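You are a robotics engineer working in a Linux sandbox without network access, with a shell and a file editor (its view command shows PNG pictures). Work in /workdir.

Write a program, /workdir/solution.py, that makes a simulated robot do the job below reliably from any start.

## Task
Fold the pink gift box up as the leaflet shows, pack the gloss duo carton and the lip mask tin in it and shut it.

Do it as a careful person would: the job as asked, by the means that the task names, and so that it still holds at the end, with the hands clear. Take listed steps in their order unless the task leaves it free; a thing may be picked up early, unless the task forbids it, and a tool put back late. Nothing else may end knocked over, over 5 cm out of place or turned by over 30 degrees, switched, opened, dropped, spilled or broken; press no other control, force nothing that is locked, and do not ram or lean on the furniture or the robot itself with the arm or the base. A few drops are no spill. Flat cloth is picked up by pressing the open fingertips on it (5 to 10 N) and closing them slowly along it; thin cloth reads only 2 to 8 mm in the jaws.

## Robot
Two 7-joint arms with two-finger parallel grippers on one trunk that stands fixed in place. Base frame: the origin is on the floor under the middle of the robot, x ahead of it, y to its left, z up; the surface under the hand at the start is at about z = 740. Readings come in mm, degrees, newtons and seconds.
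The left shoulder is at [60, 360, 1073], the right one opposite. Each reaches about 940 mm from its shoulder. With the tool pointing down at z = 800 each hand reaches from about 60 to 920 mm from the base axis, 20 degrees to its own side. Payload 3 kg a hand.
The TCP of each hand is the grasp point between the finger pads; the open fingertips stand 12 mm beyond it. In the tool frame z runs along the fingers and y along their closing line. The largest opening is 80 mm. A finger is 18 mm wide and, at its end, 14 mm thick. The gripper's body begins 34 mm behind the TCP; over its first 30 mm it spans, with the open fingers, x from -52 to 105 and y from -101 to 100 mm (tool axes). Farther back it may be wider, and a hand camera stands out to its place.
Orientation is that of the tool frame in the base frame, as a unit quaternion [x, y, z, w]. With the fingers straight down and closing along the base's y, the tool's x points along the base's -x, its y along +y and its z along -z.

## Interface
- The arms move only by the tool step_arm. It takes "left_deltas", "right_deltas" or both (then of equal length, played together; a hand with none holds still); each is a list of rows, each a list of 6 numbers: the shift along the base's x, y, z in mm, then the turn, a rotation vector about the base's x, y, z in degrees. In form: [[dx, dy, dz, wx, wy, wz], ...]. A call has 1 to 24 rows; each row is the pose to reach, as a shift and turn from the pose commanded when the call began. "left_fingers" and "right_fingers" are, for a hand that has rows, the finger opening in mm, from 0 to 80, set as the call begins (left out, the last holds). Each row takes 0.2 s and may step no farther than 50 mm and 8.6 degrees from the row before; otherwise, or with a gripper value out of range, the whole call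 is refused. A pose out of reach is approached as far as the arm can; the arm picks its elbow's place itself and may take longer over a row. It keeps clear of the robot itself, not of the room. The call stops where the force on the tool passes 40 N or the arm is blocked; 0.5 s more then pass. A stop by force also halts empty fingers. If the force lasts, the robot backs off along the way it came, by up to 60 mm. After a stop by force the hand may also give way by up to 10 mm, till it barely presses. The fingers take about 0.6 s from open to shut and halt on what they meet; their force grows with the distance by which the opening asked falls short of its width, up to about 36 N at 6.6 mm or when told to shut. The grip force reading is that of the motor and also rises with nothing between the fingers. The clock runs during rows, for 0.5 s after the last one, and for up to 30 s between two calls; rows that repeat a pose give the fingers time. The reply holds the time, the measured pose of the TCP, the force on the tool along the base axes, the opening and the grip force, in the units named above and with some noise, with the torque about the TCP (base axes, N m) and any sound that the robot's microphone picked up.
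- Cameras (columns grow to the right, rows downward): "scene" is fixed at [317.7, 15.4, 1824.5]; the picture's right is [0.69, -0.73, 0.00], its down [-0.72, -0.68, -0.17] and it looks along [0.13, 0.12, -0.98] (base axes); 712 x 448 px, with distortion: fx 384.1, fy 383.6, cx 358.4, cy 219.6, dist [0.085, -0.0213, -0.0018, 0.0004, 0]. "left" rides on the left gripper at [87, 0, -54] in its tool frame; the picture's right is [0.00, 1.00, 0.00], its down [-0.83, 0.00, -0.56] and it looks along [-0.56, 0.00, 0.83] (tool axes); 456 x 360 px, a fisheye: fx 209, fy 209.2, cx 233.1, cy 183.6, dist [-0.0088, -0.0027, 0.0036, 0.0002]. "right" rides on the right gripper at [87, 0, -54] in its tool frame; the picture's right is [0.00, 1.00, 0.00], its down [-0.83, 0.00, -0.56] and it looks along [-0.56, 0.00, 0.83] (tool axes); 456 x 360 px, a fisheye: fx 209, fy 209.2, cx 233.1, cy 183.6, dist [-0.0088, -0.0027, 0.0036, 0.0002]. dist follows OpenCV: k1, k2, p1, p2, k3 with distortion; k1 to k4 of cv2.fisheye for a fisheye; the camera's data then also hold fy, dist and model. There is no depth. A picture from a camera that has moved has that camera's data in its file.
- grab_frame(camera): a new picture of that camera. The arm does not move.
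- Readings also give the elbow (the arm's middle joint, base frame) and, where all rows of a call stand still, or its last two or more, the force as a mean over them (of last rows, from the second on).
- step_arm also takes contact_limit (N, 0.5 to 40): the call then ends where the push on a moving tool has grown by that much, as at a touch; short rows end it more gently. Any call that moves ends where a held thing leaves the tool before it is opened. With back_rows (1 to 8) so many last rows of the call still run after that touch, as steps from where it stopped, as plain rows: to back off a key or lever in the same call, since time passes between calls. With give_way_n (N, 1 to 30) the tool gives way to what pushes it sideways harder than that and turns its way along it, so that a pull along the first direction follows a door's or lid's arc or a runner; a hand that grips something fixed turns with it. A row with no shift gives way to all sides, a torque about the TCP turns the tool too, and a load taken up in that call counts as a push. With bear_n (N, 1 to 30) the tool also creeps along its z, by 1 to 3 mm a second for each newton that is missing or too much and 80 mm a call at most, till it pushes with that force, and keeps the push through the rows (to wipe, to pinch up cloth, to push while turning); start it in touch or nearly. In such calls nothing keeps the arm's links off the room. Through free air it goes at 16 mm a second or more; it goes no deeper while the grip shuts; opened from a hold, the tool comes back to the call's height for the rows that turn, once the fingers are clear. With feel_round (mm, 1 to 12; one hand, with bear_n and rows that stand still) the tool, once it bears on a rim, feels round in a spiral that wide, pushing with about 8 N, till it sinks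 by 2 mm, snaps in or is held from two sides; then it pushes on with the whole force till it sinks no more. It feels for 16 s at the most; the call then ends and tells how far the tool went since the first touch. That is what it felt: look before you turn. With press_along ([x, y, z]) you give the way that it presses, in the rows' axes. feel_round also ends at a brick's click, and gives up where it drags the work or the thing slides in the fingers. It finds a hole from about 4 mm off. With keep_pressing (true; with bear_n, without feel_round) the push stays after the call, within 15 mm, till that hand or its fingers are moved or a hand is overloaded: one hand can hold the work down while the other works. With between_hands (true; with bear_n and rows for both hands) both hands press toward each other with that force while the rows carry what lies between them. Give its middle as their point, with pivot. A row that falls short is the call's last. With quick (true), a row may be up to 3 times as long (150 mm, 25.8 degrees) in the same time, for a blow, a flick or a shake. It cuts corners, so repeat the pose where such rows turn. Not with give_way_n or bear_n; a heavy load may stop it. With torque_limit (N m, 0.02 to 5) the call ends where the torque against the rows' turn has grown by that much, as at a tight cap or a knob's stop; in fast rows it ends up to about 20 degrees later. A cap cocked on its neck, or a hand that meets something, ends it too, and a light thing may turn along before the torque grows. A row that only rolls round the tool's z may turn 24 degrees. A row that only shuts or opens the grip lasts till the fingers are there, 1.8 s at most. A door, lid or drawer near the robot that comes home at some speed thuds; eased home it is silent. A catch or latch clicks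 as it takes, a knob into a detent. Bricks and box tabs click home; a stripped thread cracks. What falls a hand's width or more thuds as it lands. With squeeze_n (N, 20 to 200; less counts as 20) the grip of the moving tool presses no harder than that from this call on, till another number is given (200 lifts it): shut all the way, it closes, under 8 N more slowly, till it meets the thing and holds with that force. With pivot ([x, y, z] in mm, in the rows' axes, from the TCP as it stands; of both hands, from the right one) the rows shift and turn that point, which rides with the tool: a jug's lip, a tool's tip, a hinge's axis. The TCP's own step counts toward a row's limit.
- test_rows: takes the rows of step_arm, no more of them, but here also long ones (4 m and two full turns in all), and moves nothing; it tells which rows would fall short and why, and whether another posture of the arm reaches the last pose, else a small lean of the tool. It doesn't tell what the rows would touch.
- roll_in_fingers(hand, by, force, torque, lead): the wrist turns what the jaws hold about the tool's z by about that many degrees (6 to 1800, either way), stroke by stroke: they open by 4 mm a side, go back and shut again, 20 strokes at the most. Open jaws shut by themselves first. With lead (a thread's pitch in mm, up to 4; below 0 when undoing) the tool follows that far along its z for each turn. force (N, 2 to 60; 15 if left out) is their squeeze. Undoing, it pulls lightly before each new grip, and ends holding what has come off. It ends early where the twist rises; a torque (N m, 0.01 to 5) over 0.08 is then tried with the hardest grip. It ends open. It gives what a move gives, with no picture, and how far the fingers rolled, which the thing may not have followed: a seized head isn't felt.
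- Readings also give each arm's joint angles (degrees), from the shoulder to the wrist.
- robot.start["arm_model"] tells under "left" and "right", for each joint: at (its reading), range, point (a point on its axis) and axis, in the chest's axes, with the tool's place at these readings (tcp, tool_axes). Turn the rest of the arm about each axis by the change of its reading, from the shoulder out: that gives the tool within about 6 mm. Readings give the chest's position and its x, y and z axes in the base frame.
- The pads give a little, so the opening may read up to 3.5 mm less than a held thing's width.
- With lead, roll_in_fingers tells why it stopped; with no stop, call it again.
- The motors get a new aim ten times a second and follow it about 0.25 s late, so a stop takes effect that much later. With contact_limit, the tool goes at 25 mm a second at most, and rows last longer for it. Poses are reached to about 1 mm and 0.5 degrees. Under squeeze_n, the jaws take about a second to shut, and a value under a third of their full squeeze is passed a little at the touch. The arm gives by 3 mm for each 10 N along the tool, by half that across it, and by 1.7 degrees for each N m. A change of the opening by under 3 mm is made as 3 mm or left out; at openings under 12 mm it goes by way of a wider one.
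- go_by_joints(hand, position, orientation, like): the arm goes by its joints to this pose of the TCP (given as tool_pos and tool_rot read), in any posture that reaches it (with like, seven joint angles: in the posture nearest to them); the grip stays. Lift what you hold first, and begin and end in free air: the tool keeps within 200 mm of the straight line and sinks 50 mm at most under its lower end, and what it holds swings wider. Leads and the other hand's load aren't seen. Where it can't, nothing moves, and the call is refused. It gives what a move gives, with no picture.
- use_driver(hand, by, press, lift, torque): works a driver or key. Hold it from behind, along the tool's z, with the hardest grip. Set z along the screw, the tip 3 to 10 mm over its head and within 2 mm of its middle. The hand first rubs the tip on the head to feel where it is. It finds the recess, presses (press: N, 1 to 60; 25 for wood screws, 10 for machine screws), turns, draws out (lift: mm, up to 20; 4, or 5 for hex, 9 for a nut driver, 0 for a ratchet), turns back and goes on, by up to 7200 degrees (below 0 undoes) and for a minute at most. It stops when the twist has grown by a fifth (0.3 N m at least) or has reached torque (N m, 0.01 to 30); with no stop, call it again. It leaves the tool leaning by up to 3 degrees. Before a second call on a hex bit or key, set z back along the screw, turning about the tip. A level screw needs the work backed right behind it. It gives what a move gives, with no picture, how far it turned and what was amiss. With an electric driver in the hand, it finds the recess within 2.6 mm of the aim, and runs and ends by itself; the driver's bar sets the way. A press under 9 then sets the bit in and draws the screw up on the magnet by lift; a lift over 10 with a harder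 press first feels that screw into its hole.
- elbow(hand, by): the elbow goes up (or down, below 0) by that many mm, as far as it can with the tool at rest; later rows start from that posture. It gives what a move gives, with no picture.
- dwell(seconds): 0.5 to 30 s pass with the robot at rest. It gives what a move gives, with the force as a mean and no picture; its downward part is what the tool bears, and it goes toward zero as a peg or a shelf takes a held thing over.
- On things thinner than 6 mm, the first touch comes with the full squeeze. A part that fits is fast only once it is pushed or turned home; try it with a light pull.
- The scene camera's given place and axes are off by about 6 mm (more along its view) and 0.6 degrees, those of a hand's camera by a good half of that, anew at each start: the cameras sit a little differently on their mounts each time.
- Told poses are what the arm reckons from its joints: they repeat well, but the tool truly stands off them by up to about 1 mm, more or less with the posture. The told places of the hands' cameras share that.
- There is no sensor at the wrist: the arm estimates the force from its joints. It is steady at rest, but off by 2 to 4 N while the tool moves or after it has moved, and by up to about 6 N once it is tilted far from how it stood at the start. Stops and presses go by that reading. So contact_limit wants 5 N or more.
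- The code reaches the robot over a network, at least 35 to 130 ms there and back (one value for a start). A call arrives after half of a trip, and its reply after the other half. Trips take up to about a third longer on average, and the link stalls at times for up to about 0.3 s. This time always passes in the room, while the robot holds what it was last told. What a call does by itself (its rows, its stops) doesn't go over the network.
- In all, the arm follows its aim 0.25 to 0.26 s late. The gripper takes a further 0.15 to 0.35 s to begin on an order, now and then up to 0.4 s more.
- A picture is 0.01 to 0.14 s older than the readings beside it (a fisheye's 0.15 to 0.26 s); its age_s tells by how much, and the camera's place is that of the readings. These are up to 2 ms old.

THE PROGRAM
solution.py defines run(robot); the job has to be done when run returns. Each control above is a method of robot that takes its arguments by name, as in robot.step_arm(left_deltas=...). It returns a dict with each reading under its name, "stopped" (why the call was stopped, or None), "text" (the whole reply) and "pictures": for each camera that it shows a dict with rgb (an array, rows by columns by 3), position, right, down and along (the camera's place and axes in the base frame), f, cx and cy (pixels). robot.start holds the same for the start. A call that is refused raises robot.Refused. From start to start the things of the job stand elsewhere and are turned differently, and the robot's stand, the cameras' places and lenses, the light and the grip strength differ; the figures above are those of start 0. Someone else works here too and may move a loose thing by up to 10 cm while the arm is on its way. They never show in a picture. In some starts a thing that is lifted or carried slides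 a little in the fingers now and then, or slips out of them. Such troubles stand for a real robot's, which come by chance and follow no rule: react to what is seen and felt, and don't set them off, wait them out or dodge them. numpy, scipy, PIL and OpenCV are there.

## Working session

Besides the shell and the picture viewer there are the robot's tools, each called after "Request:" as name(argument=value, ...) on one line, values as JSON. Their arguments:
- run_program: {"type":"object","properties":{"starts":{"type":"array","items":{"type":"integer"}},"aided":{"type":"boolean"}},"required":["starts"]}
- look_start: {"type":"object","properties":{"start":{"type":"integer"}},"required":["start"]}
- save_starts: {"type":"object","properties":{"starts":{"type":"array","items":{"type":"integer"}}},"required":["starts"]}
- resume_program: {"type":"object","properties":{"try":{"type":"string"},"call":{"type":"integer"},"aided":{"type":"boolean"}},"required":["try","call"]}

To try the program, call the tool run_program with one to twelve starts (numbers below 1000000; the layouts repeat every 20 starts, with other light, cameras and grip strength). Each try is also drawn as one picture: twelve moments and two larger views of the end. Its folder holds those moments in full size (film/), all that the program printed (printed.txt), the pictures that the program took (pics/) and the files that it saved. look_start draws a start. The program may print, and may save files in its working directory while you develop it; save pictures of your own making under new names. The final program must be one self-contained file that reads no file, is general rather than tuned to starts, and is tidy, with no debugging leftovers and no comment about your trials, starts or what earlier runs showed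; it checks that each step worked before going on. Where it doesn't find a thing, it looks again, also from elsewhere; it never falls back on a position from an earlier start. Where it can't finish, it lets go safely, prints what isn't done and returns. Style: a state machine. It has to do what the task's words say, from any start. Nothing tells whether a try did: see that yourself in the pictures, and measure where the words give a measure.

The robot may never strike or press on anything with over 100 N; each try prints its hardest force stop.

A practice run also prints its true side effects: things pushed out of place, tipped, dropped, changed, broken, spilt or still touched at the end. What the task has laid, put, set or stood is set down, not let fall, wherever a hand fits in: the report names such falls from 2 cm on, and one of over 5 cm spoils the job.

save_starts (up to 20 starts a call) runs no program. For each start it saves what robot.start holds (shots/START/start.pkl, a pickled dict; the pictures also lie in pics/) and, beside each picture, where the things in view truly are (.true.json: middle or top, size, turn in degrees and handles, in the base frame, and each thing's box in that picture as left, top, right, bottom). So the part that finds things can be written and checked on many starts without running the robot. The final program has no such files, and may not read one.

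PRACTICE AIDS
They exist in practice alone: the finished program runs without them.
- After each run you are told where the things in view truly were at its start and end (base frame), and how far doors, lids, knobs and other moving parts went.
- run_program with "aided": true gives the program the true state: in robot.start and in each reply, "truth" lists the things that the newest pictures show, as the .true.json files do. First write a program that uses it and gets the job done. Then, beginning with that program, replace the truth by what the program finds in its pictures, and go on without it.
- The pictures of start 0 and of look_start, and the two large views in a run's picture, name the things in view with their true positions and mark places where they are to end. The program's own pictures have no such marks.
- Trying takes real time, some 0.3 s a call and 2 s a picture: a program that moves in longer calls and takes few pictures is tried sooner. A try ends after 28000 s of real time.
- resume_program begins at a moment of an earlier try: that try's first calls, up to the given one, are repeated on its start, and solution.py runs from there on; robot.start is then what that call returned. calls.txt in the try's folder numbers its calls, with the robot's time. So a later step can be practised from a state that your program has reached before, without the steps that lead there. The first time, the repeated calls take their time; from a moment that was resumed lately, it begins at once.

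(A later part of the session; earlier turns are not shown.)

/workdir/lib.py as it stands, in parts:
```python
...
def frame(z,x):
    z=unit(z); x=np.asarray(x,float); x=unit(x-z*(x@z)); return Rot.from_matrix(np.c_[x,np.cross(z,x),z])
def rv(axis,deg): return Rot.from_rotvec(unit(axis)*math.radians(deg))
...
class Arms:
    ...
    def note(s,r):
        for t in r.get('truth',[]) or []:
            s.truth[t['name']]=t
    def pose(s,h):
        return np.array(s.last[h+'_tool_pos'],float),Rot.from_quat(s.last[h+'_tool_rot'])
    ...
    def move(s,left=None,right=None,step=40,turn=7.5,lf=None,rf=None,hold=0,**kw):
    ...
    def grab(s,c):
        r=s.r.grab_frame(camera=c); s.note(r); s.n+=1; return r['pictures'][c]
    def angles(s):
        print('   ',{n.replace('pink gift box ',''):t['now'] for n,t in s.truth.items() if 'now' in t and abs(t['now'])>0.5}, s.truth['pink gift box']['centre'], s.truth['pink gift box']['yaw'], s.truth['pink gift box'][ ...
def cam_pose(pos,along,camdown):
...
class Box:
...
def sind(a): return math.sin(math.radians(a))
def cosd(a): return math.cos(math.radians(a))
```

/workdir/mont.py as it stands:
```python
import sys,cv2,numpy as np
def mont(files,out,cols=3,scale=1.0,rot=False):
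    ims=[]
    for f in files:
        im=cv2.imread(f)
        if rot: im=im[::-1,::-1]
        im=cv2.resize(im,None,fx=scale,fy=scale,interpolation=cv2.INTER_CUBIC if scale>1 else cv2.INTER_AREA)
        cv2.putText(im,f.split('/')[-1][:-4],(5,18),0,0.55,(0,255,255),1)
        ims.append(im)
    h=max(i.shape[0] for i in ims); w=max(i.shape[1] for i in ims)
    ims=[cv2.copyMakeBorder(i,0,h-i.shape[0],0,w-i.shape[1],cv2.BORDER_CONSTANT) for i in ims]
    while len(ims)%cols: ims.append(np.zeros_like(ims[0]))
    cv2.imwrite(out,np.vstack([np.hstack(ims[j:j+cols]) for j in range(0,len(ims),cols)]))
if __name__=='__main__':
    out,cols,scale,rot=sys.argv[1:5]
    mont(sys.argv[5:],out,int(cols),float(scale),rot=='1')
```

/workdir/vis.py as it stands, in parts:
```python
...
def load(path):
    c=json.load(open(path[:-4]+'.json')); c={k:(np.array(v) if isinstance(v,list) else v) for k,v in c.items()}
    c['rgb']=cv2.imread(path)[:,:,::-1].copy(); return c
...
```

View /workdir/start0/pics/000_scene.png

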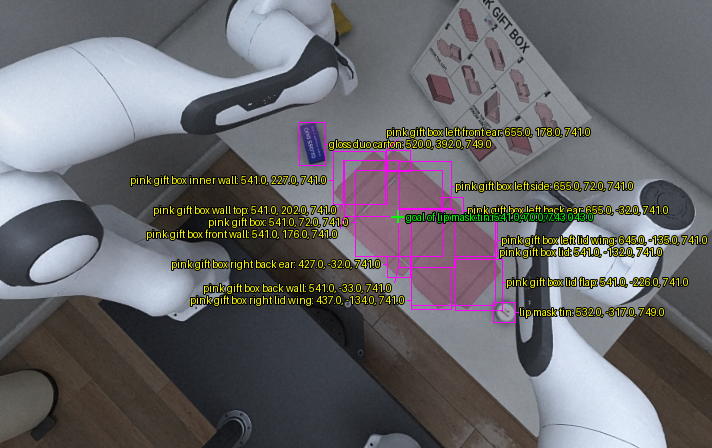

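```bash
cd /workdir && ls -t tmp | head -50; cat runs/015_start0/printed.txt | head -60; cat runs/014_start0/printed.txt | head -60; ls shots/0 shots/0/pics; python3 -c "
import json
for t in json.load(open('shots/0/pics/000_scene.true.json')): print(t)
" | cut -c1-400
```

```text
a.png
b.png
sc18.png
sc12.png
sc6.png
sc0.png
6 at ang 0.0 tip [-139.3  -15.7    0.9] F [-1.7, -2.2, 2.3] L [-3.5, 2.3, 21.1] [541.0, 72.0, 741.0]
  # 7 ['stopped in row 13 (left hand): the force on the tool passed its limit at 40 N (the readings are from after the stop); the commanded pose is now the measured one']
STOP stopped in row 13 (left hand): the force on the tool passed its limit at 40 N (the readings are from after the stop); the commanded pose is now the measured one
7 push ang 0.1 tip [-131.9  -16.4    1. ] F [0.0, 0.1, 0.2] L [1.2, 0.5, 2.6] [546.0, 73.0, 741.0]
9 arc ang 0.5 tip [-117.8  -14.4   27.2] F [3.5, -0.1, -0.6] L [1.0, -0.2, 2.7] [551.0, 72.0, 741.0]
10 u-116 ang 0.5 tip [-116.3  -13.9   26.4] F [1.9, -0.9, -0.8] L [0.4, 0.3, 2.9] [551.0, 72.0, 741.0]
11 off ang 0.5 tip [-131.   -13.5   14.3] F [2.5, -1.5, -2.4] L [0.6, 0.1, 3.2] [551.0, 72.0, 741.0]
12 u-108 ang 0.5 tip [-108.9  -13.8   26.6] F [2.2, -0.7, -0.9] L [0.7, 0.5, 3.1] [551.0, 72.0, 741.0]
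13 off ang 0.5 tip [-130.9  -14.5   14.2] F [3.9, -3.5, 0.2] L [0.2, 0.5, 3.2] [551.0, 72.0, 741.0]
14 u-100 ang 0.5 tip [-100.7  -14.2   27. ] F [1.0, -1.7, -0.4] L [0.6, 0.7, 2.9] [551.0, 72.0, 741.0]
15 off ang 0.5 tip [-130.4  -13.8   13.9] F [1.0, -0.8, 0.5] L [0.6, 0.5, 3.1] [551.0, 72.0, 741.0]
16 u-92 ang 0.5 tip [-92.7 -14.   27.1] F [1.2, 0.4, -1.4] L [0.1, 0.9, 3.7] [551.0, 72.0, 741.0]
17 off ang 0.5 tip [-130.4  -13.5   14.2] F [0.2, -0.5, -0.7] L [0.5, 0.7, 3.2] [551.0, 72.0, 741.0]
18 u-84 ang 0.5 tip [-84.1 -14.2  26.6] F [1.1, -1.9, -3.0] L [0.8, 0.4, 2.5] [552.0, 72.0, 741.0]
19 off ang 0.5 tip [-130.8  -13.9   13.6] F [1.5, -2.9, -1.1] L [0.4, 0.4, 3.1] [552.0, 72.0, 741.0]
20 u-76 ang 0.5 tip [-76.5 -13.8  24.7] F [1.4, -1.5, -1.0] L [0.5, 0.4, 2.7] [552.0, 72.0, 741.0]
21 off ang 0.5 tip [-130.5  -14.2   13.8] F [2.6, -5.0, 0.2] L [0.3, 0.3, 3.1] [552.0, 72.0, 741.0]
22 u-68 ang 0.5 tip [-68.6 -14.2  20.1] F [2.8, -2.1, -1.7] L [0.2, 0.8, 3.3] [552.0, 72.0, 741.0]
23 off ang 0.5 tip [-130.5  -13.7   14.2] F [2.3, -1.9, -1.1] L [0.6, 0.0, 2.9] [552.0, 72.0, 741.0]
24 u-62 ang 0.5 tip [-62.3 -14.   13.6] F [1.1, -3.0, -0.4] L [0.7, 0.3, 2.7] [552.0, 72.0, 741.0]
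25 off ang 0.5 tip [-130.1  -13.9   13.3] F [1.7, -1.9, 0.3] L [0.5, 0.4, 2.9] [552.0, 71.0, 741.0]
26 u-56 ang 0.5 tip [-56.4 -14.4   9.9] F [1.2, -3.1, -0.9] L [1.1, 1.0, 2.8] [552.0, 72.0, 741.0]
27 off ang 0.5 tip [-130.1  -14.1   13.3] F [1.9, -1.4, 0.3] L [1.2, -0.1, 2.4] [552.0, 72.0, 741.0]
    {} [552.0, 72.0, 741.0] 180.0 0
6 at ang 0.0 tip [-139.5  -15.6    0.9] F [-1.2, -2.2, 0.5] L [-4.1, 2.0, 21.8] [541.0, 72.0, 741.0]
7 push ang 0.0 tip [-133.9  -15.6    0.9] F [-8.6, -2.6, 4.2] L [0.6, 1.5, 19.5] [543.0, 72.0, 741.0]
8 push ang 0.0 tip [-131.9  -15.4    0.7] F [-15.7, -3.1, 6.0] L [5.1, 0.9, 20.3] [545.0, 72.0, 741.0]
9 a5 ang 1.9 tip [-131.2  -15.9    2.3] F [-11.1, -1.0, -0.7] L [5.7, 0.9, 22.5] [546.0, 72.0, 741.0]
10 a10 ang 6.9 tip [-130.8  -16.3    6.3] F [-11.2, -3.8, -1.3] L [6.5, 0.7, 22.0] [546.0, 72.0, 741.0]
11 a15 ang 11.2 tip [-130.3  -16.1    9.4] F [-13.5, -5.5, -1.7] L [6.5, 0.9, 22.4] [546.0, 72.0, 741.0]
12 a20 ang 16.0 tip [-129.4  -16.5   13. ] F [-11.9, -2.8, -2.9] L [6.6, 0.7, 22.5] [546.0, 72.0, 741.0]
13 a25 ang 21.7 tip [-127.8  -16.5   17.5] F [-12.5, -4.0, -2.4] L [6.8, 0.8, 22.4] [546.0, 72.0, 741.0]
14 a30 ang 28.7 tip [-125.5  -16.2   22.6] F [-12.2, -6.2, 2.4] L [7.1, 0.8, 22.4] [546.0, 72.0, 741.0]
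15 a35 ang 35.0 tip [-123.1  -16.1   26.8] F [-11.6, -5.1, 1.6] L [7.0, 0.8, 22.3] [546.0, 72.0, 741.0]
16 a40 ang 40.8 tip [-120.   -16.3   30.3] F [-12.3, -5.9, 3.0] L [7.2, 0.7, 22.2] [546.0, 72.0, 741.0]
17 off ang 15.9 tip [-144.9  -15.4   13.1] F [2.6, -1.7, 0.5] L [5.0, 0.9, 20.1] [546.0, 72.0, 741.0]
  # 18 ['stopped in row 12 (left hand): the force on the tool passed its limit at 40 N (the readings are from after the stop); the commanded pose is now the measured one']
STOP stopped in row 12 (left hand): the force on the tool passed its limit at 40 N (the readings are from after the stop); the commanded pose is now the measured one
18 u-116 ang 16.5 tip [-124.9  -15.1   17.9] F [0.2, -1.9, -0.3] L [1.1, -0.4, 2.2] [554.0, 74.0, 741.0]
19 off ang 16.5 tip [-135.4  -14.9    8.2] F [0.9, -1.8, 0.7] L [0.0, -1.2, 3.7] [558.0, 74.0, 741.0]
20 u-108 ang 29.6 tip [-109.1  -16.    23.3] F [-2.6, -1.2, -0.6] L [3.2, 0.0, 4.6] [568.0, 75.0, 742.0]
21 off ang 16.3 tip [-135.9  -15.4    7.7] F [0.3, -0.2, -2.0] L [1.6, -0.3, 4.2] [568.0, 75.0, 741.0]
22 u-100 ang 16.3 tip [-99.9 -15.5  29.9] F [-0.5, -3.1, -0.4] L [0.8, -0.3, 4.1] [568.0, 75.0, 741.0]
23 off ang 16.3 tip [-135.4  -15.3    7.7] F [-0.6, -3.4, -0.6] L [1.0, -0.5, 4.1] [568.0, 75.0, 741.0]
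24 u-92 ang 16.3 tip [-92.3 -15.   30.1] F [0.8, -3.9, 0.3] L [0.6, 0.2, 4.4] [568.0, 75.0, 741.0]
25 off ang 16.3 tip [-135.6  -15.9    7.8] F [1.1, -1.3, -1.3] L [1.1, -0.3, 4.1] [568.0, 75.0, 741.0]
26 u-84 ang 16.1 tip [-84.  -15.6  28.4] F [-0.2, -1.8, -0.6] L [0.8, 0.9, 4.1] [568.0, 75.0, 741.0]
27 off ang 16.1 tip [-135.6  -15.3    8.1] F [0.9, -2.0, 0.7] L [1.1, 0.3, 4.3] [568.0, 75.0, 741.0]
28 u-76 ang 15.3 tip [-76.6 -15.4  25.3] F [0.6, -2.6, -1.8] L [1.4, 0.8, 2.4] [570.0, 75.0, 741.0]
29 off ang 15.3 tip [-135.4  -15.1    8.5] F [1.0, -1.0, 1.2] L [0.6, -1.6, 2.1] [570.0, 75.0, 741.0]
30 u-68 ang 14.4 tip [-68.3 -14.5  20.5] F [-1.4, -5.0, 1.1] L [2.0, 2.6, 1.0] [578.0, 75.0, 741.0]
31 off ang 14.4 tip [-135.   -15.     7.8] F [0.4, -0.1, 0.8] L [-0.2, -1.0, 3.8] [578.0, 76.0, 741.0]
32 u-62 ang 12.0 tip [-62.7 -14.9  14.4] F [-4.5, -5.5, 5.0] L [5.0, 4.5, 3.2] [590.0, 79.0, 741.0]
33 off ang 12.0 tip [-134.8  -15.3    8.1] F [-0.7, -3.7, -1.6] L [-0.5, 0.9, 5.2] [590.0, 79.0, 741.0]
    {'right side': 12.0} [590.0, 79.0, 741.0] -175.0 0
shots/0:
pics
start.pkl

shots/0/pics:
000_left.json
000_left.png
000_left.true.json
000_right.json
000_right.png
000_right.true.json
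000_scene.json
000_scene.png
000_scene.true.json
time_s
things
```

```bash
cd /workdir && cat > solution.py <<'EOF'
import sys, os
sys.path.insert(0,'/workdir')
from lib import *
def run(robot):
    A=Arms(robot); B=Box(A)
    def ang(): return A.truth['pink gift box right side']['now']
    def tip():
        p,r=A.pose('right'); return B.R.inv().apply(p+r.apply(at)-B.c)
    def rep(t):
        print(A.n,t,'ang',ang(),'tip',tip(),'F',A.last['right_force'],'L',A.last['left_force'],A.truth['pink gift box']['centre'])
    hz=(0,-sind(45),-cosd(45)); hx=(0,0,1)
    at=(0,40,12)
    A.move(left=B.tip((20,40,80),hz,hx),right=B.tip((-160,-20,80)),lf=0,rf=80)
    A.move(left=B.tip((20,40,14),hz,hx))
    z=10
    while A.last['left_force'][2]<22 and z>-6:
        A.move(left=B.tip((20,40,z),hz,hx),hold=1); rep(f'hold{z}'); z-=1.5
    T=lambda u,z,tilt=2:B.tip((u,-15,z),(sind(tilt),0,-cosd(tilt)),(0,-1,0),at)
    A.move(right=T(-150,40))
    A.move(right=T(-143,6)); A.move(right=T(-139,0),step=2,hold=1); rep('at')
    A.move(right=T(-126,0),step=1,hold=1); rep('push')
    A.move(right=[T(-80-46*cosd(a),46*sind(a),max(2,a-15)) for a in range(2,37,2)],step=2,turn=3); rep('arc')
    B=Box(A)
    for u,z in ((-116,27),(-108,27),(-100,27),(-92,27),(-84,27),(-76,25),(-68,20),(-62,14),(-56,10)):
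        A.move(right=[T(u,z,20)],step=4,hold=1); rep(f'u{u}')
        A.move(right=[T(u-15,z,20),T(-130,14,25)],step=6,hold=1); rep('off')
    robot.dwell(seconds=20); A.grab('right'); A.angles()
EOF
```

```text
(no output)
```

Request:
run_program(starts=[0], aided=true)

```text
start 0: the program ran to its end; ended at 102 s after 35 calls; force stops 1, the hardest at 40 N; side effects: gift box is still touched; picture: runs/016_start0/film.png
truly, at the start (base frame, mm): pink gift box middle [541.0, 72.0, 741.0], turned 180.0 degrees; gloss duo carton middle [520.0, 392.0, 749.0], turned 59.0 degrees; pink gift box inside top [541.0, 70.0, 743.0], turned 180.0 degrees; lip mask tin middle [532.0, -317.0, 749.0], turned -88.0 degrees; pink gift box left lid wing middle [645.0, -135.0, 741.0], turned to 0.0 degrees (shut 90.0, open 0.0); pink gift box lid flap middle [541.0, -226.0, 741.0], turned to 0.0 degrees (shut 90.0, open 0.0); pink gift box lid middle [541.0, -132.0, 741.0], turned to 0.0 degrees (shut 90.0, open 0.0); pink gift box left back ear middle [655.0, -32.0, 741.0], turned to 0.0 degrees (shut 90.0, open 0.0); pink gift box back wall middle [541.0, -33.0, 741.0], turned to -0.0 degrees (shut 90.0, open 0.0); pink gift box inner wall middle [541.0, 227.0, 741.0], turned to 0.0 degrees (shut 90.0, open 0.0); pink gift box wall top middle [541.0, 202.0, 741.0], turned to -0.0 degrees (shut 90.0, open 0.0); pink gift box right lid wing middle [437.0, -134.0, 741.0], turned to 0.0 degrees (shut 90.0, open 0.0); pink gift box front wall middle [541.0, 176.0, 741.0], turned to -0.0 degrees (shut 90.0, open 0.0); pink gift box left front ear middle [655.0, 178.0, 741.0], turned to -0.0 degrees (shut 90.0, open 0.0); pink gift box left side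 middle [655.0, 72.0, 741.0], turned to 0.0 degrees (shut 90.0, open 0.0); pink gift box right back ear middle [427.0, -32.0, 741.0], turned to 0.0 degrees (shut 90.0, open 0.0)
truly, at the end (base frame, mm): pink gift box middle [553.0, 70.0, 741.0], turned 180.0 degrees; gloss duo carton middle [520.0, 392.0, 749.0], turned 59.0 degrees; pink gift box inside top [553.0, 69.0, 743.0], turned 180.0 degrees; lip mask tin middle [532.0, -317.0, 749.0], turned -88.0 degrees; pink gift box right side middle [439.0, 71.0, 742.0], turned to 0.2 degrees (shut 90.0, open 0.0); pink gift box front wall middle [553.0, 175.0, 742.0], turned to 0.0 degrees (shut 90.0, open 0.0); pink gift box wall top middle [553.0, 201.0, 742.0], turned to -0.0 degrees (shut 90.0, open 0.0); pink gift box right back ear middle [439.0, -33.0, 742.0], turned to 0.0 degrees (shut 90.0, open 0.0); pink gift box inner wall middle [553.0, 226.0, 742.0], turned to -0.0 degrees (shut 90.0, open 0.0); pink gift box left side middle [667.0, 70.0, 742.0], turned to 0.0 degrees (shut 90.0, open 0.0); pink gift box left front ear middle [667.0, 177.0, 742.0], turned to 0.0 degrees (shut 90.0, open 0.0); pink gift box right front ear middle [439.0, 178.0, 742.0], turned to 0.0 degrees (shut 90.0, open 0.0); pink gift box back wall middle [553.0, -34.0, 741.0], turned to 0.0 degrees (shut 90.0, open 0.0); pink gift box left back ear middle [667.0, -33.0, 742.0], turned to 0.0 degrees (shut 90.0, open 0.0); pink gift box right lid wing middle [448.0, -135.0, 742.0], turned to 0.0 degrees (shut 90.0, open 0.0); pink gift box lid middle [552.0, -133.0, 741.0], turned to -0.0 degrees (shut 90.0, open 0.0)
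truly, parts that move: pink gift box left lid wing turns from 90 (shut) to 0 (open) degrees: 0 at the start, 0 to 0 on the way, 0 at the end; pink gift box lid flap turns from 90 (shut) to 0 (open) degrees: 0 at the start, 0 to 0 on the way, 0 at the end; pink gift box lid turns from 90 (shut) to 0 (open) degrees: 0 at the start, 0 to 0 on the way, -0 at the end; pink gift box left back ear turns from 90 (shut) to 0 (open) degrees: 0 at the start, 0 to 0 on the way, 0 at the end; pink gift box back wall turns from 90 (shut) to 0 (open) degrees: -0 at the start, -0 to -0 on the way, 0 at the end; pink gift box inner wall turns from 90 (shut) to 0 (open) degrees: 0 at the start, 0 to 0 on the way, -0 at the end; pink gift box wall top turns from 90 (shut) to 0 (open) degrees: -0 at the start, -0 to -0 on the way, -0 at the end; pink gift box right lid wing turns from 90 (shut) to 0 (open) degrees: 0 at the start, 0 to 0 on the way, 0 at the end
2.0, 741.0]
12 at ang 0.0 tip [-139.4  -15.     0.7] F [-1.9, 0.0, 3.2] L [-4.6, 1.9, 23.0] [541.0, 72.0, 741.0]
  # 13 ['stopped in row 12 (left hand): the force on the tool passed its limit at 40 N (the readings are from after the stop); the commanded pose is now the measured one']
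STOP stopped in row 12 (left hand): the force on the tool passed its limit at 40 N (the readings are from after the stop); the commanded pose is now the measured one
13 push ang 0.0 tip [-131.9  -15.7    0.9] F [-0.5, -3.7, -0.2] L [0.8, 0.8, 2.4] [546.0, 72.0, 741.0]
15 arc ang 0.2 tip [-117.9  -14.5   26.6] F [2.1, -1.1, 0.3] L [0.5, 0.6, 2.8] [551.0, 72.0, 741.0]
16 u-116 ang 0.2 tip [-116.6  -14.2   26.4] F [2.8, -2.2, 0.2] L [0.5, 0.4, 3.1] [551.0, 72.0, 741.0]
17 off ang 0.2 tip [-130.2  -14.9   13.6] F [1.9, -2.2, -0.4] L [0.5, 0.6, 3.3] [551.0, 72.0, 741.0]
18 u-108 ang 0.2 tip [-108.6  -14.5   26.9] F [2.1, -2.3, -1.1] L [0.5, 0.5, 2.7] [551.0, 72.0, 741.0]
19 off ang 0.2 tip [-130.6  -14.6   13.5] F [2.0, -0.8, 1.2] L [0.7, 0.1, 3.2] [551.0, 72.0, 741.0]
20 u-100 ang 0.2 tip [-101.   -14.6   26.7] F [0.9, -2.1, -0.1] L [0.5, 0.4, 3.1] [551.0, 72.0, 741.0]
21 off ang 0.2 tip [-130.3  -14.6   14.1] F [2.9, -0.8, -0.7] L [0.6, 0.5, 3.2] [551.0, 72.0, 741.0]
22 u-92 ang 0.2 tip [-92.4 -15.   26.4] F [1.5, -1.2, -0.6] L [0.6, 0.3, 2.8] [552.0, 71.0, 741.0]
23 off ang 0.2 tip [-130.2  -14.4   14. ] F [2.9, -0.9, -0.1] L [0.7, 0.5, 3.1] [552.0, 71.0, 741.0]
24 u-84 ang 0.2 tip [-84.6 -15.3  26.3] F [3.0, -1.2, -0.9] L [0.7, 0.5, 2.9] [552.0, 71.0, 741.0]
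25 off ang 0.2 tip [-130.5  -14.1   13.8] F [0.4, -3.1, -1.1] L [0.6, 0.7, 3.0] [552.0, 71.0, 741.0]
26 u-76 ang 0.2 tip [-76.1 -15.   24.4] F [1.8, -2.4, -1.1] L [0.8, 0.3, 2.8] [552.0, 71.0, 741.0]
27 off ang 0.2 tip [-130.2  -15.    13.7] F [2.4, -2.6, -0.3] L [1.0, 0.6, 2.2] [552.0, 71.0, 741.0]
28 u-68 ang 0.2 tip [-68.7 -14.9  19.7] F [1.6, -1.2, -1.7] L [0.7, 0.6, 2.8] [552.0, 71.0, 741.0]
29 off ang 0.2 tip [-130.4  -14.1   14.1] F [0.4, -3.8, -0.7] L [0.7, 0.5, 3.1] [552.0, 71.0, 741.0]
30 u-62 ang 0.2 tip [-62.  -14.4  13.5] F [2.3, -2.3, -0.7] L [0.4, 0.8, 2.9] [552.0, 71.0, 741.0]
31 off ang 0.2 tip [-130.4  -15.    13.2] F [-0.4, -1.5, -0.4] L [0.8, 0.3, 3.2] [553.0, 71.0, 741.0]
32 u-56 ang 0.2 tip [-56.7 -14.3   9.6] F [0.3, -0.8, 1.0] L [0.7, 0.6, 3.0] [553.0, 71.0, 741.0]
33 off ang 0.2 tip [-130.5  -14.7   13.8] F [0.6, -3.2, -0.2] L [0.6, 0.5, 2.9] [553.0, 70.0, 741.0]
    {} [553.0, 70.0, 741.0] 180.0 0
```

```bash
cd /workdir && cat > solution.py <<'EOF'
import sys, os
sys.path.insert(0,'/workdir')
from lib import *
def run(robot):
    A=Arms(robot); B=Box(A)
    def ang(): return A.truth['pink gift box right side']['now'],A.truth['pink gift box left side']['now']
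    at=(-9,-40,12)
    def tip(h):
        p,r=A.pose(h); return B.R.inv().apply(p+r.apply(at)-B.c)
    def rep(t):
        b=A.truth['pink gift box']
        print(A.n,t,'ang',ang(),'R',tip('right'),A.last['right_force'],'L',tip('left'),A.last['left_force'],b['centre'],b['yaw'],b['tilt'])
    g=40
    def T(h,u,z,roll,v=6):
        s=1 if h=='left' else -1
        R=B.R*rv([0,1,0],s*roll)*frame((0,-s*sind(g),-cosd(g)),(0,0,1))
        return B.p(s*u,s*v,z)-R.apply(at),R
    def both(L,**k):
        A.move(left=[T('left',*a) for a in L],right=[T('right',*a) for a in L],**k)
    both([(150,100,3,60)],lf=80,rf=80); rep('above')
    both([(146,8,3)]); rep('low')
    both([(142,0.3,3)],step=2,hold=1); rep('at'); A.grab('left'); A.grab('right'); A.grab('scene')
    for u in (136,133,131,129):
        both([(u,0.3,3)],step=1,hold=1); rep('push')
    for a in range(5,50,5):
        both([(83+46*cosd(a),46*sind(a),3-min(a,10)*0.8)],step=2,turn=2,hold=1); rep(f'a{a}')
    both([(140,25,0)],step=5,hold=1); rep('off')
    A.grab('scene')
EOF
```

```text
(no output)
```

Request:
run_program(starts=[0], aided=true)

```text
start 0: the program ran to its end; ended at 28 s after 21 calls; force stops 0; side effects: none; picture: runs/017_start0/film.png
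truly, at the start (base frame, mm): pink gift box middle [541.0, 72.0, 741.0], turned 180.0 degrees; gloss duo carton middle [520.0, 392.0, 749.0], turned 59.0 degrees; pink gift box inside top [541.0, 70.0, 743.0], turned 180.0 degrees; lip mask tin middle [532.0, -317.0, 749.0], turned -88.0 degrees; pink gift box left lid wing middle [645.0, -135.0, 741.0], turned to 0.0 degrees (shut 90.0, open 0.0); pink gift box lid flap middle [541.0, -226.0, 741.0], turned to 0.0 degrees (shut 90.0, open 0.0); pink gift box lid middle [541.0, -132.0, 741.0], turned to 0.0 degrees (shut 90.0, open 0.0); pink gift box left back ear middle [655.0, -32.0, 741.0], turned to 0.0 degrees (shut 90.0, open 0.0); pink gift box back wall middle [541.0, -33.0, 741.0], turned to -0.0 degrees (shut 90.0, open 0.0); pink gift box inner wall middle [541.0, 227.0, 741.0], turned to 0.0 degrees (shut 90.0, open 0.0); pink gift box wall top middle [541.0, 202.0, 741.0], turned to -0.0 degrees (shut 90.0, open 0.0); pink gift box right lid wing middle [437.0, -134.0, 741.0], turned to 0.0 degrees (shut 90.0, open 0.0); pink gift box front wall middle [541.0, 176.0, 741.0], turned to -0.0 degrees (shut 90.0, open 0.0); pink gift box left front ear middle [655.0, 178.0, 741.0], turned to -0.0 degrees (shut 90.0, open 0.0); pink gift box left side middle [655.0, 72.0, 741.0], turned to 0.0 degrees (shut 90.0, open 0.0); pink gift box right back ear middle [427.0, -32.0, 741.0], turned to 0.0 degrees (shut 90.0, open 0.0)
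truly, at the end (base frame, mm): pink gift box middle [547.0, 72.0, 742.0], turned -180.0 degrees; gloss duo carton middle [520.0, 392.0, 749.0], turned 59.0 degrees; pink gift box inside top [547.0, 70.0, 743.0], turned -180.0 degrees; lip mask tin middle [532.0, -317.0, 749.0], turned -88.0 degrees; pink gift box left side middle [658.0, 72.0, 753.0], turned to 31.8 degrees (shut 90.0, open 0.0); pink gift box right side middle [433.0, 72.0, 742.0], turned to 1.0 degrees (shut 90.0, open 0.0); pink gift box left front ear middle [658.0, 179.0, 753.0], turned to -0.0 degrees (shut 90.0, open 0.0); pink gift box right back ear middle [433.0, -32.0, 742.0], turned to -0.0 degrees (shut 90.0, open 0.0); pink gift box left back ear middle [658.0, -32.0, 753.0], turned to -0.0 degrees (shut 90.0, open 0.0); pink gift box right front ear middle [433.0, 179.0, 742.0], turned to 0.2 degrees (shut 90.0, open 0.0); pink gift box front wall middle [547.0, 176.0, 742.0], turned to 0.4 degrees (shut 90.0, open 0.0); pink gift box back wall middle [547.0, -32.0, 742.0], turned to -0.1 degrees (shut 90.0, open 0.0); pink gift box wall top middle [547.0, 202.0, 742.0], turned to -0.0 degrees (shut 90.0, open 0.0); pink gift box inner wall middle [547.0, 227.0, 742.0], turned to -0.0 degrees (shut 90.0, open 0.0); pink gift box right lid wing middle [443.0, -134.0, 742.0], turned to 0.0 degrees (shut 90.0, open 0.0); pink gift box left lid wing middle [652.0, -134.0, 742.0], turned to 0.7 degrees (shut 90.0, open 0.0)
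truly, parts that move: pink gift box left lid wing turns from 90 (shut) to 0 (open) degrees: 0 at the start, 0 to 0.7 on the way, 0.7 at the end; pink gift box lid flap turns from 90 (shut) to 0 (open) degrees: 0 at the start, 0 to 0 on the way, 0 at the end; pink gift box lid turns from 90 (shut) to 0 (open) degrees: 0 at the start, 0 to 0 on the way, 0 at the end; pink gift box left back ear turns from 90 (shut) to 0 (open) degrees: 0 at the start, 0 to 0 on the way, -0 at the end; pink gift box back wall turns from 90 (shut) to 0 (open) degrees: -0 at the start, -0.1 to 1.6 on the way, -0.1 at the end; pink gift box inner wall turns from 90 (shut) to 0 (open) degrees: 0 at the start, 0 to 0 on the way, -0 at the end; pink gift box wall top turns from 90 (shut) to 0 (open) degrees: -0 at the start, -0 to -0 on the way, -0 at the end; pink gift box right lid wing turns from 90 (shut) to 0 (open) degrees: 0 at the start, 0 to 0 on the way, 0 at the end
1 above ang (0.0, 0.0) R [-150.   -60.8  100.1] [3.0, -1.4, 0.0] L [150.6  59.3  99.8] [1.0, -1.3, 0.8] [541.0, 72.0, 741.0] 180.0 0
2 low ang (0.0, 0.0) R [-146.2   -5.9    8.2] [0.3, 1.1, -0.1] L [146.5   5.5   8.7] [0.7, 0.8, 1.2] [541.0, 72.0, 741.0] 180.0 0
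3 at ang (0.0, 0.0) R [-142.1   -6.1    0.8] [0.0, -0.4, 1.1] L [142.5   5.5   0.6] [1.7, 0.1, 1.2] [541.0, 72.0, 741.0] 180.0 0
7 push ang (-0.0, -0.0) R [-136.2   -6.     1. ] [0.3, -1.1, 0.2] L [136.3   5.9   0.7] [2.6, -0.1, 0.2] [541.0, 72.0, 742.0] 180.0 0
8 push ang (-0.0, -0.0) R [-136.1   -5.4    1. ] [-6.0, 0.3, 0.0] L [135.7   6.6   0.9] [8.6, 0.2, -0.5] [541.0, 72.0, 742.0] 180.0 0
9 push ang (-0.0, 0.0) R [-136.    -5.5    1. ] [-10.3, -1.0, 1.5] L [135.6   7.3   1.6] [12.5, -0.1, -0.6] [541.0, 73.0, 742.0] -180.0 0
10 push ang (-0.0, 0.0) R [-136.    -5.4    0.9] [-15.0, 0.2, 2.2] L [135.3   8.3   2.6] [15.7, 0.3, -0.1] [541.0, 73.0, 742.0] -180.0 0
11 a5 ang (5.1, 6.9) R [-135.9   -5.1    4.7] [-16.2, -1.1, 4.5] L [135.2   8.8   6.2] [16.7, 0.0, -0.4] [541.0, 73.0, 741.0] -180.0 0
12 a10 ang (11.4, 13.8) R [-135.1   -5.1    9.9] [-15.2, -0.2, 10.3] L [134.4   8.4  11.3] [16.1, 0.6, 2.4] [541.0, 73.0, 741.0] -180.0 0
13 a15 ang (12.8, 17.0) R [-134.8   -5.1   10.8] [-13.8, -0.3, 2.5] L [133.6   8.5  13.7] [15.6, 1.1, 0.1] [541.0, 74.0, 741.0] -180.0 0
14 a20 ang (14.2, 24.8) R [-133.1   -5.2   14. ] [-15.5, -1.3, 0.4] L [132.8   8.4  19. ] [15.4, 1.6, 2.1] [542.0, 73.0, 742.0] -180.0 1
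15 a25 ang (14.2, 32.1) R [-132.1   -4.8   17.1] [-15.2, -1.9, -1.3] L [131.2   8.3  23.5] [15.3, 1.8, 4.1] [543.0, 73.0, 744.0] -180.0 1
16 a30 ang (14.2, 40.4) R [-130.5   -5.1   21.9] [-16.4, 0.1, 0.4] L [129.5   8.6  28.1] [14.8, 1.0, 6.3] [544.0, 73.0, 746.0] -180.0 3
17 a35 ang (14.2, 49.2) R [-128.4   -5.2   25.3] [-16.6, -0.7, -0.9] L [127.2   8.4  32.7] [13.5, 0.7, 8.8] [546.0, 73.0, 747.0] -180.0 3
18 a40 ang (14.2, 57.6) R [-125.8   -4.6   28.1] [-15.5, 0.7, -0.8] L [125.4   8.3  36.7] [12.7, 0.5, 11.6] [549.0, 74.0, 748.0] -180.0 4
19 a45 ang (13.6, 68.0) R [-122.8   -5.5   31.7] [-14.2, 1.5, -0.7] L [121.5   8.2  40.6] [10.3, 1.5, 12.4] [551.0, 73.0, 750.0] -180.0 5
20 off ang (1.0, 31.8) R [-139.7   -6.1   25.5] [0.9, -0.4, 0.7] L [139.6   5.4  25. ] [0.6, -0.8, 2.1] [547.0, 72.0, 742.0] -180.0 0
```

```bash
cd /workdir && cat > solution.py <<'EOF'
import sys, os
sys.path.insert(0,'/workdir')
from lib import *
def run(robot):
    A=Arms(robot); B=Box(A)
    def ang(): return A.truth['pink gift box right side']['now'],A.truth['pink gift box left side']['now']
    at=(-9,-40,12)
    def tip(h):
        p,r=A.pose(h); return B.R.inv().apply(p+r.apply(at)-B.c)
    def rep(t):
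        b=A.truth['pink gift box']
        print(A.n,t,'ang',ang(),'R',tip('right'),A.last['right_force'],'L',tip('left'),A.last['left_force'],b['centre'],b['yaw'],b['tilt'])
    g=35
    def T(h,u,z,roll,v=10):
        s=1 if h=='left' else -1
        R=B.R*rv([0,1,0],s*roll)*frame((0,-s*sind(g),-cosd(g)),(0,0,1))
        return B.p(s*u,s*v,z)-R.apply(at),R
    def both(L,**k):
        A.move(left=[T('left',*a) for a in L],right=[T('right',*a) for a in L],**k)
    both([(150,100,3,60)],lf=80,rf=80); rep('above')
    both([(146,8,3)]); rep('low')
    both([(142,0.3,3)],step=2,hold=1); rep('at')
    both([(130,0.3,2)],step=1.5,hold=1); rep('push')
    for a in range(5,45,5):
        z=46*sind(a)
        both([(84+46*cosd(a),z,-math.degrees(math.asin((z-1.5)/94)))],step=2,turn=2,hold=1); rep(f'a{a}')
    for u in (112,105,98,92):
        both([(u,32,-15)],step=2,turn=2,hold=1); rep(f'u{u}')
    for i in range(3):
        A.last=robot.dwell(seconds=10); A.note(A.last); rep('dwell')
    A.grab('scene');A.grab('left')
    both([(135,25,0)],step=5,hold=1); rep('off')
    for i in range(2):
        A.last=robot.dwell(seconds=10); A.note(A.last); rep('dwell')
    both([(135,100,0)],step=20,hold=1); both([(150,100,0)],step=20,hold=1,lf=0,rf=0)
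    at=(-9,14,12)
    both([(140,22,10)],step=20,hold=1); rep('in')
    for a in (60,90,105,120,135,150,160,170,178):
        r=36
        both([(91+r*cosd(a)+2*sind(a),r*sind(a)+3-3*cosd(a),10)],step=3,hold=1); rep(f'a{a}')
        if a>=120:
            both([(91+r*cosd(b)+2*sind(b),r*sind(b)+3-3*cosd(b),10) for b in range(a-10,50,-10)],step=8,hold=1); rep(f'off')
            both([(91+r*cosd(b)+2*sind(b),r*sind(b)+3-3*cosd(b),10) for b in range(60,a,10)],step=8,hold=1)
    A.grab('scene')
EOF
```

```text
(no output)
```

Request:
run_program(starts=[0], aided=true)

```text
start 0: the program ran to its end; ended at 138 s after 49 calls; force stops 0; side effects: none; picture: runs/018_start0/film.png
truly, at the start (base frame, mm): pink gift box middle [541.0, 72.0, 741.0], turned 180.0 degrees; gloss duo carton middle [520.0, 392.0, 749.0], turned 59.0 degrees; pink gift box inside top [541.0, 70.0, 743.0], turned 180.0 degrees; lip mask tin middle [532.0, -317.0, 749.0], turned -88.0 degrees; pink gift box left lid wing middle [645.0, -135.0, 741.0], turned to 0.0 degrees (shut 90.0, open 0.0); pink gift box lid flap middle [541.0, -226.0, 741.0], turned to 0.0 degrees (shut 90.0, open 0.0); pink gift box lid middle [541.0, -132.0, 741.0], turned to 0.0 degrees (shut 90.0, open 0.0); pink gift box left back ear middle [655.0, -32.0, 741.0], turned to 0.0 degrees (shut 90.0, open 0.0); pink gift box back wall middle [541.0, -33.0, 741.0], turned to -0.0 degrees (shut 90.0, open 0.0); pink gift box inner wall middle [541.0, 227.0, 741.0], turned to 0.0 degrees (shut 90.0, open 0.0); pink gift box wall top middle [541.0, 202.0, 741.0], turned to -0.0 degrees (shut 90.0, open 0.0); pink gift box right lid wing middle [437.0, -134.0, 741.0], turned to 0.0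 degrees (shut 90.0, open 0.0); pink gift box front wall middle [541.0, 176.0, 741.0], turned to -0.0 degrees (shut 90.0, open 0.0); pink gift box left front ear middle [655.0, 178.0, 741.0], turned to -0.0 degrees (shut 90.0, open 0.0); pink gift box left side middle [655.0, 72.0, 741.0], turned to 0.0 degrees (shut 90.0, open 0.0); pink gift box right back ear middle [427.0, -32.0, 741.0], turned to 0.0 degrees (shut 90.0, open 0.0)
truly, at the end (base frame, mm): pink gift box middle [537.0, 72.0, 741.0], turned -180.0 degrees; gloss duo carton middle [520.0, 392.0, 749.0], turned 59.0 degrees; pink gift box inside top [537.0, 71.0, 743.0], turned -180.0 degrees; lip mask tin middle [532.0, -317.0, 749.0], turned -88.0 degrees; pink gift box left side middle [652.0, 73.0, 742.0], turned to 0.5 degrees (shut 90.0, open 0.0); pink gift box right side middle [423.0, 72.0, 742.0], turned to 0.1 degrees (shut 90.0, open 0.0); pink gift box left front ear middle [651.0, 180.0, 742.0], turned to 0.0 degrees (shut 90.0, open 0.0); pink gift box back wall middle [538.0, -32.0, 742.0], turned to 0.0 degrees (shut 90.0, open 0.0); pink gift box left back ear middle [652.0, -30.0, 742.0], turned to 0.0 degrees (shut 90.0, open 0.0); pink gift box front wall middle [537.0, 177.0, 742.0], turned to 0.0 degrees (shut 90.0, open 0.0); pink gift box right front ear middle [423.0, 178.0, 742.0], turned to 0.1 degrees (shut 90.0, open 0.0); pink gift box wall top middle [536.0, 203.0, 742.0], turned to -0.0 degrees (shut 90.0, open 0.0); pink gift box inner wall middle [536.0, 228.0, 742.0], turned to -0.0 degrees (shut 90.0, open 0.0); pink gift box lid middle [539.0, -131.0, 742.0], turned to -0.0 degrees (shut 90.0, open 0.0); pink gift box left lid wing middle [643.0, -133.0, 742.0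], turned to 0.0 degrees (shut 90.0, open 0.0); pink gift box lid flap middle [540.0, -225.0, 741.0], turned to -0.0 degrees (shut 90.0, open 0.0)
truly, parts that move: pink gift box left lid wing turns from 90 (shut) to 0 (open) degrees: 0 at the start, 0 to 0 on the way, 0 at the end; pink gift box lid flap turns from 90 (shut) to 0 (open) degrees: 0 at the start, 0 to 0 on the way, -0 at the end; pink gift box lid turns from 90 (shut) to 0 (open) degrees: 0 at the start, 0 to 0 on the way, -0 at the end; pink gift box left back ear turns from 90 (shut) to 0 (open) degrees: 0 at the start, 0 to 0 on the way, 0 at the end; pink gift box back wall turns from 90 (shut) to 0 (open) degrees: -0 at the start, -0 to -0 on the way, 0 at the end; pink gift box inner wall turns from 90 (shut) to 0 (open) degrees: 0 at the start, 0 to 0 on the way, -0 at the end; pink gift box wall top turns from 90 (shut) to 0 (open) degrees: -0 at the start, -0 to -0 on the way, -0 at the end; pink gift box right lid wing turns from 90 (shut) to 0 (open) degrees: 0 at the start, 0 to 0.1 on the way, 0.1 at the end
.0] -179.0 0
19 off ang (0.1, 0.5) R [-134.9   -9.9   25.3] [1.9, 0.2, 1.6] L [134.8   9.4  24.3] [-0.4, -0.7, 2.0] [537.0, 72.0, 742.0] -179.0 0
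19 dwell ang (0.1, 0.5) R [-135.   -10.    25.3] [1.8, 0.3, 1.6] L [134.9   9.4  24.6] [-0.4, -0.7, 2.1] [537.0, 72.0, 742.0] -179.0 0
19 dwell ang (0.1, 0.5) R [-135.    -9.9   25.3] [1.8, 0.1, 1.6] L [134.9   9.5  24.6] [-0.5, -0.6, 2.0] [537.0, 72.0, 742.0] -179.0 0
22 in ang (0.1, 0.5) R [-139.3  -10.4   21.8] [1.3, -0.4, -2.5] L [139.9   8.9  21.8] [0.3, -0.2, 1.7] [537.0, 72.0, 742.0] -179.0 0
23 a60 ang (0.1, 0.5) R [-110.4  -10.4   32.4] [1.6, 1.1, -0.7] L [110.6   9.   32.4] [1.5, -0.2, 0.9] [537.0, 72.0, 742.0] -179.0 0
24 a90 ang (0.1, 0.5) R [-92.9 -10.4  38.6] [1.6, -0.4, -1.6] L [92.7  9.3 38.9] [1.1, 0.0, 1.6] [537.0, 72.0, 742.0] -179.0 0
25 a105 ang (0.1, 0.5) R [-83.5 -10.4  38.7] [1.9, -1.9, -0.4] L [83.4  9.1 38.8] [0.6, 0.1, 2.4] [537.0, 72.0, 742.0] -179.0 0
26 a120 ang (0.1, 0.5) R [-74.4 -10.1  35.8] [2.3, 1.3, -1.0] L [74.4  9.2 35.6] [0.8, -0.3, 2.2] [537.0, 72.0, 742.0] -179.0 0
27 off ang (0.1, 0.5) R [-110.2  -10.    33. ] [2.5, 0.0, -0.2] L [110.2   8.9  32. ] [0.7, 0.0, 2.1] [537.0, 72.0, 742.0] -179.0 0
29 a135 ang (0.1, 0.5) R [-67.1 -10.2  30. ] [1.3, -0.3, -1.1] L [66.6  9.1 30.2] [1.5, 0.4, 1.7] [537.0, 72.0, 742.0] -179.0 0
30 off ang (0.1, 0.5) R [-113.1  -10.1   31. ] [1.3, -0.8, 0.6] L [113.1   9.1  30.6] [-0.7, 0.6, 1.7] [537.0, 72.0, 742.0] -179.0 0
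32 a150 ang (0.1, 0.5) R [-60.5 -10.6  23.2] [0.6, 0.4, 1.3] L [60.7  9.3 23.5] [1.1, 0.2, 2.1] [537.0, 72.0, 742.0] -179.0 0
33 off ang (0.1, 0.5) R [-110.3  -10.7   33.1] [1.5, 0.3, 0.1] L [110.6   8.8  31.7] [0.7, -0.3, 2.1] [537.0, 72.0, 742.0] -179.0 0
35 a160 ang (0.1, 0.5) R [-57.9 -10.6  18.1] [1.0, -1.5, -1.3] L [57.6  9.3 18. ] [0.8, 0.5, 2.6] [537.0, 72.0, 742.0] -179.0 0
36 off ang (0.1, 0.5) R [-110.3  -10.    32.8] [2.0, 0.0, -2.1] L [110.6   9.   31.8] [0.4, -0.1, 1.9] [537.0, 72.0, 742.0] -179.0 0
38 a170 ang (0.1, 0.5) R [-55.4 -10.6  11.8] [0.1, -1.4, -0.8] L [55.8  8.7 11.5] [0.9, -0.6, 2.0] [537.0, 72.0, 742.0] -179.0 0
39 off ang (0.1, 0.5) R [-110.5  -10.2   32.7] [2.6, 0.3, -1.2] L [110.3   9.1  32. ] [0.9, -0.6, 1.5] [537.0, 72.0, 742.0] -179.0 0
41 a178 ang (0.1, 0.5) R [-54.3 -10.5   7.6] [-0.2, -2.7, 2.9] L [55.4  9.   7.5] [0.5, 0.4, 3.4] [538.0, 72.0, 741.0] -180.0 0
42 off ang (0.1, 0.5) R [-110.8   -9.9   32.5] [2.0, 1.1, 0.8] L [111.1   9.4  31.7] [-0.4, -0.3, 1.7] [537.0, 72.0, 741.0] -180.0 0
```

```bash
cd /workdir && head -20 runs/018_start0/printed.txt; python3 mont.py tmp/a.png 2 2 0 runs/017_start0/pics/*left.png runs/017_start0/pics/*right.png; ls runs/017_start0/pics
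```

```text
1 above ang (0.0, 0.0) R [-150.4  -60.3  100.2] [3.0, -1.6, 1.5] L [150.   59.7 100. ] [0.6, -0.7, 1.2] [541.0, 72.0, 741.0] 180.0 0
2 low ang (0.0, 0.0) R [-146.3  -10.2    8. ] [0.5, -2.2, 0.5] L [146.    9.6   8.1] [0.7, 1.1, 0.3] [541.0, 72.0, 741.0] 180.0 0
3 at ang (0.0, 0.0) R [-142.1  -10.4    1. ] [2.2, 0.8, -1.5] L [142.    9.    1.3] [1.2, 0.4, 1.3] [541.0, 72.0, 741.0] 180.0 0
4 push ang (0.1, 2.7) R [-135.6   -9.7    0.6] [-9.9, -0.3, 4.6] L [135.8  11.8   3.2] [13.5, 0.4, 0.5] [541.0, 74.0, 742.0] -180.0 0
5 a5 ang (5.7, 8.4) R [-135.    -9.3    5.3] [-12.9, -1.4, 5.2] L [136.   12.1   7.2] [14.3, 0.0, 0.2] [542.0, 74.0, 741.0] -180.0 0
6 a10 ang (10.2, 12.7) R [-134.4   -9.3    8.8] [-14.8, -1.3, 6.3] L [135.   12.2  10.4] [14.2, -0.7, 0.0] [542.0, 74.0, 741.0] -180.0 0
7 a15 ang (0.1, 0.5) R [-128.   -10.7   12.6] [1.2, -1.1, 2.3] L [128.1   9.   13.1] [1.1, -2.6, 2.8] [537.0, 72.0, 741.0] -180.0 0
8 a20 ang (0.1, 0.5) R [-127.   -10.4   16.5] [-1.5, -1.1, 4.2] L [127.    9.3  16.1] [-0.9, 0.5, 2.8] [537.0, 72.0, 741.0] -180.0 0
9 a25 ang (0.1, 0.5) R [-126.3  -10.4   20.1] [-1.7, -2.1, 3.2] L [125.7   9.2  20.4] [2.1, -0.8, 4.4] [537.0, 72.0, 741.0] -180.0 0
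10 a30 ang (0.1, 0.5) R [-124.2  -10.6   23.7] [-3.3, -0.6, 2.5] L [124.    9.6  23.7] [2.7, -1.2, 4.4] [537.0, 72.0, 741.0] -180.0 0
11 a35 ang (0.1, 0.5) R [-122.5  -10.4   27.3] [-1.5, -0.2, 3.0] L [122.1   9.5  27.3] [3.2, 0.4, 4.1] [537.0, 72.0, 741.0] -180.0 0
12 a40 ang (0.1, 0.5) R [-120.3  -10.4   30.2] [-5.0, 0.2, 3.8] L [119.8   9.2  30.1] [3.4, 0.7, 4.8] [538.0, 72.0, 741.0] -180.0 0
13 u112 ang (0.1, 0.5) R [-112.   -11.1   32.6] [1.7, 1.8, -0.4] L [111.9   9.2  31.2] [0.9, 0.1, 2.7] [537.0, 72.0, 742.0] -179.0 0
14 u105 ang (0.1, 0.5) R [-105.   -10.    32.1] [-0.1, -0.1, 1.8] L [105.1   8.8  31.2] [1.4, -0.2, 2.7] [537.0, 72.0, 742.0] -179.0 0
15 u98 ang (0.1, 0.5) R [-97.8 -10.3  32. ] [1.3, 0.3, 0.7] L [98.2  9.4 31.5] [1.1, 0.2, 2.2] [537.0, 72.0, 742.0] -179.0 0
16 u92 ang (0.1, 0.5) R [-94.6  -9.9  32.6] [-4.9, -0.7, 0.3] L [94.4 10.3 31.9] [5.8, 0.4, 0.4] [537.0, 72.0, 742.0] -179.0 0
16 dwell ang (0.1, 0.5) R [-94.5 -10.   32.5] [-4.8, -0.8, 0.0] L [94.4 10.4 31.9] [5.8, 0.5, 0.7] [537.0, 72.0, 742.0] -179.0 0
16 dwell ang (0.1, 0.5) R [-94.5 -10.   32.4] [-4.8, -0.9, -0.1] L [94.3 10.5 32. ] [5.7, 0.7, 0.8] [537.0, 72.0, 742.0] -179.0 0
16 dwell ang (0.1, 0.5) R [-94.5 -10.   32.3] [-4.6, -0.9, -0.2] L [94.3 10.5 32. ] [5.7, 0.8, 1.0] [537.0, 72.0, 742.0] -179.0 0
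19 off ang (0.1, 0.5) R [-134.9   -9.9   25.3] [1.9, 0.2, 1.6] L [134.8   9.4  24.3] [-0.4, -0.7, 2.0] [537.0, 72.0, 742.0] -179.0 0
000_left.json
000_left.png
000_right.json
000_right.png
000_scene.json
000_scene.png
005_left.json
005_left.png
006_right.json
006_right.png
007_scene.json
007_scene.png
025_scene.json
025_scene.png
```

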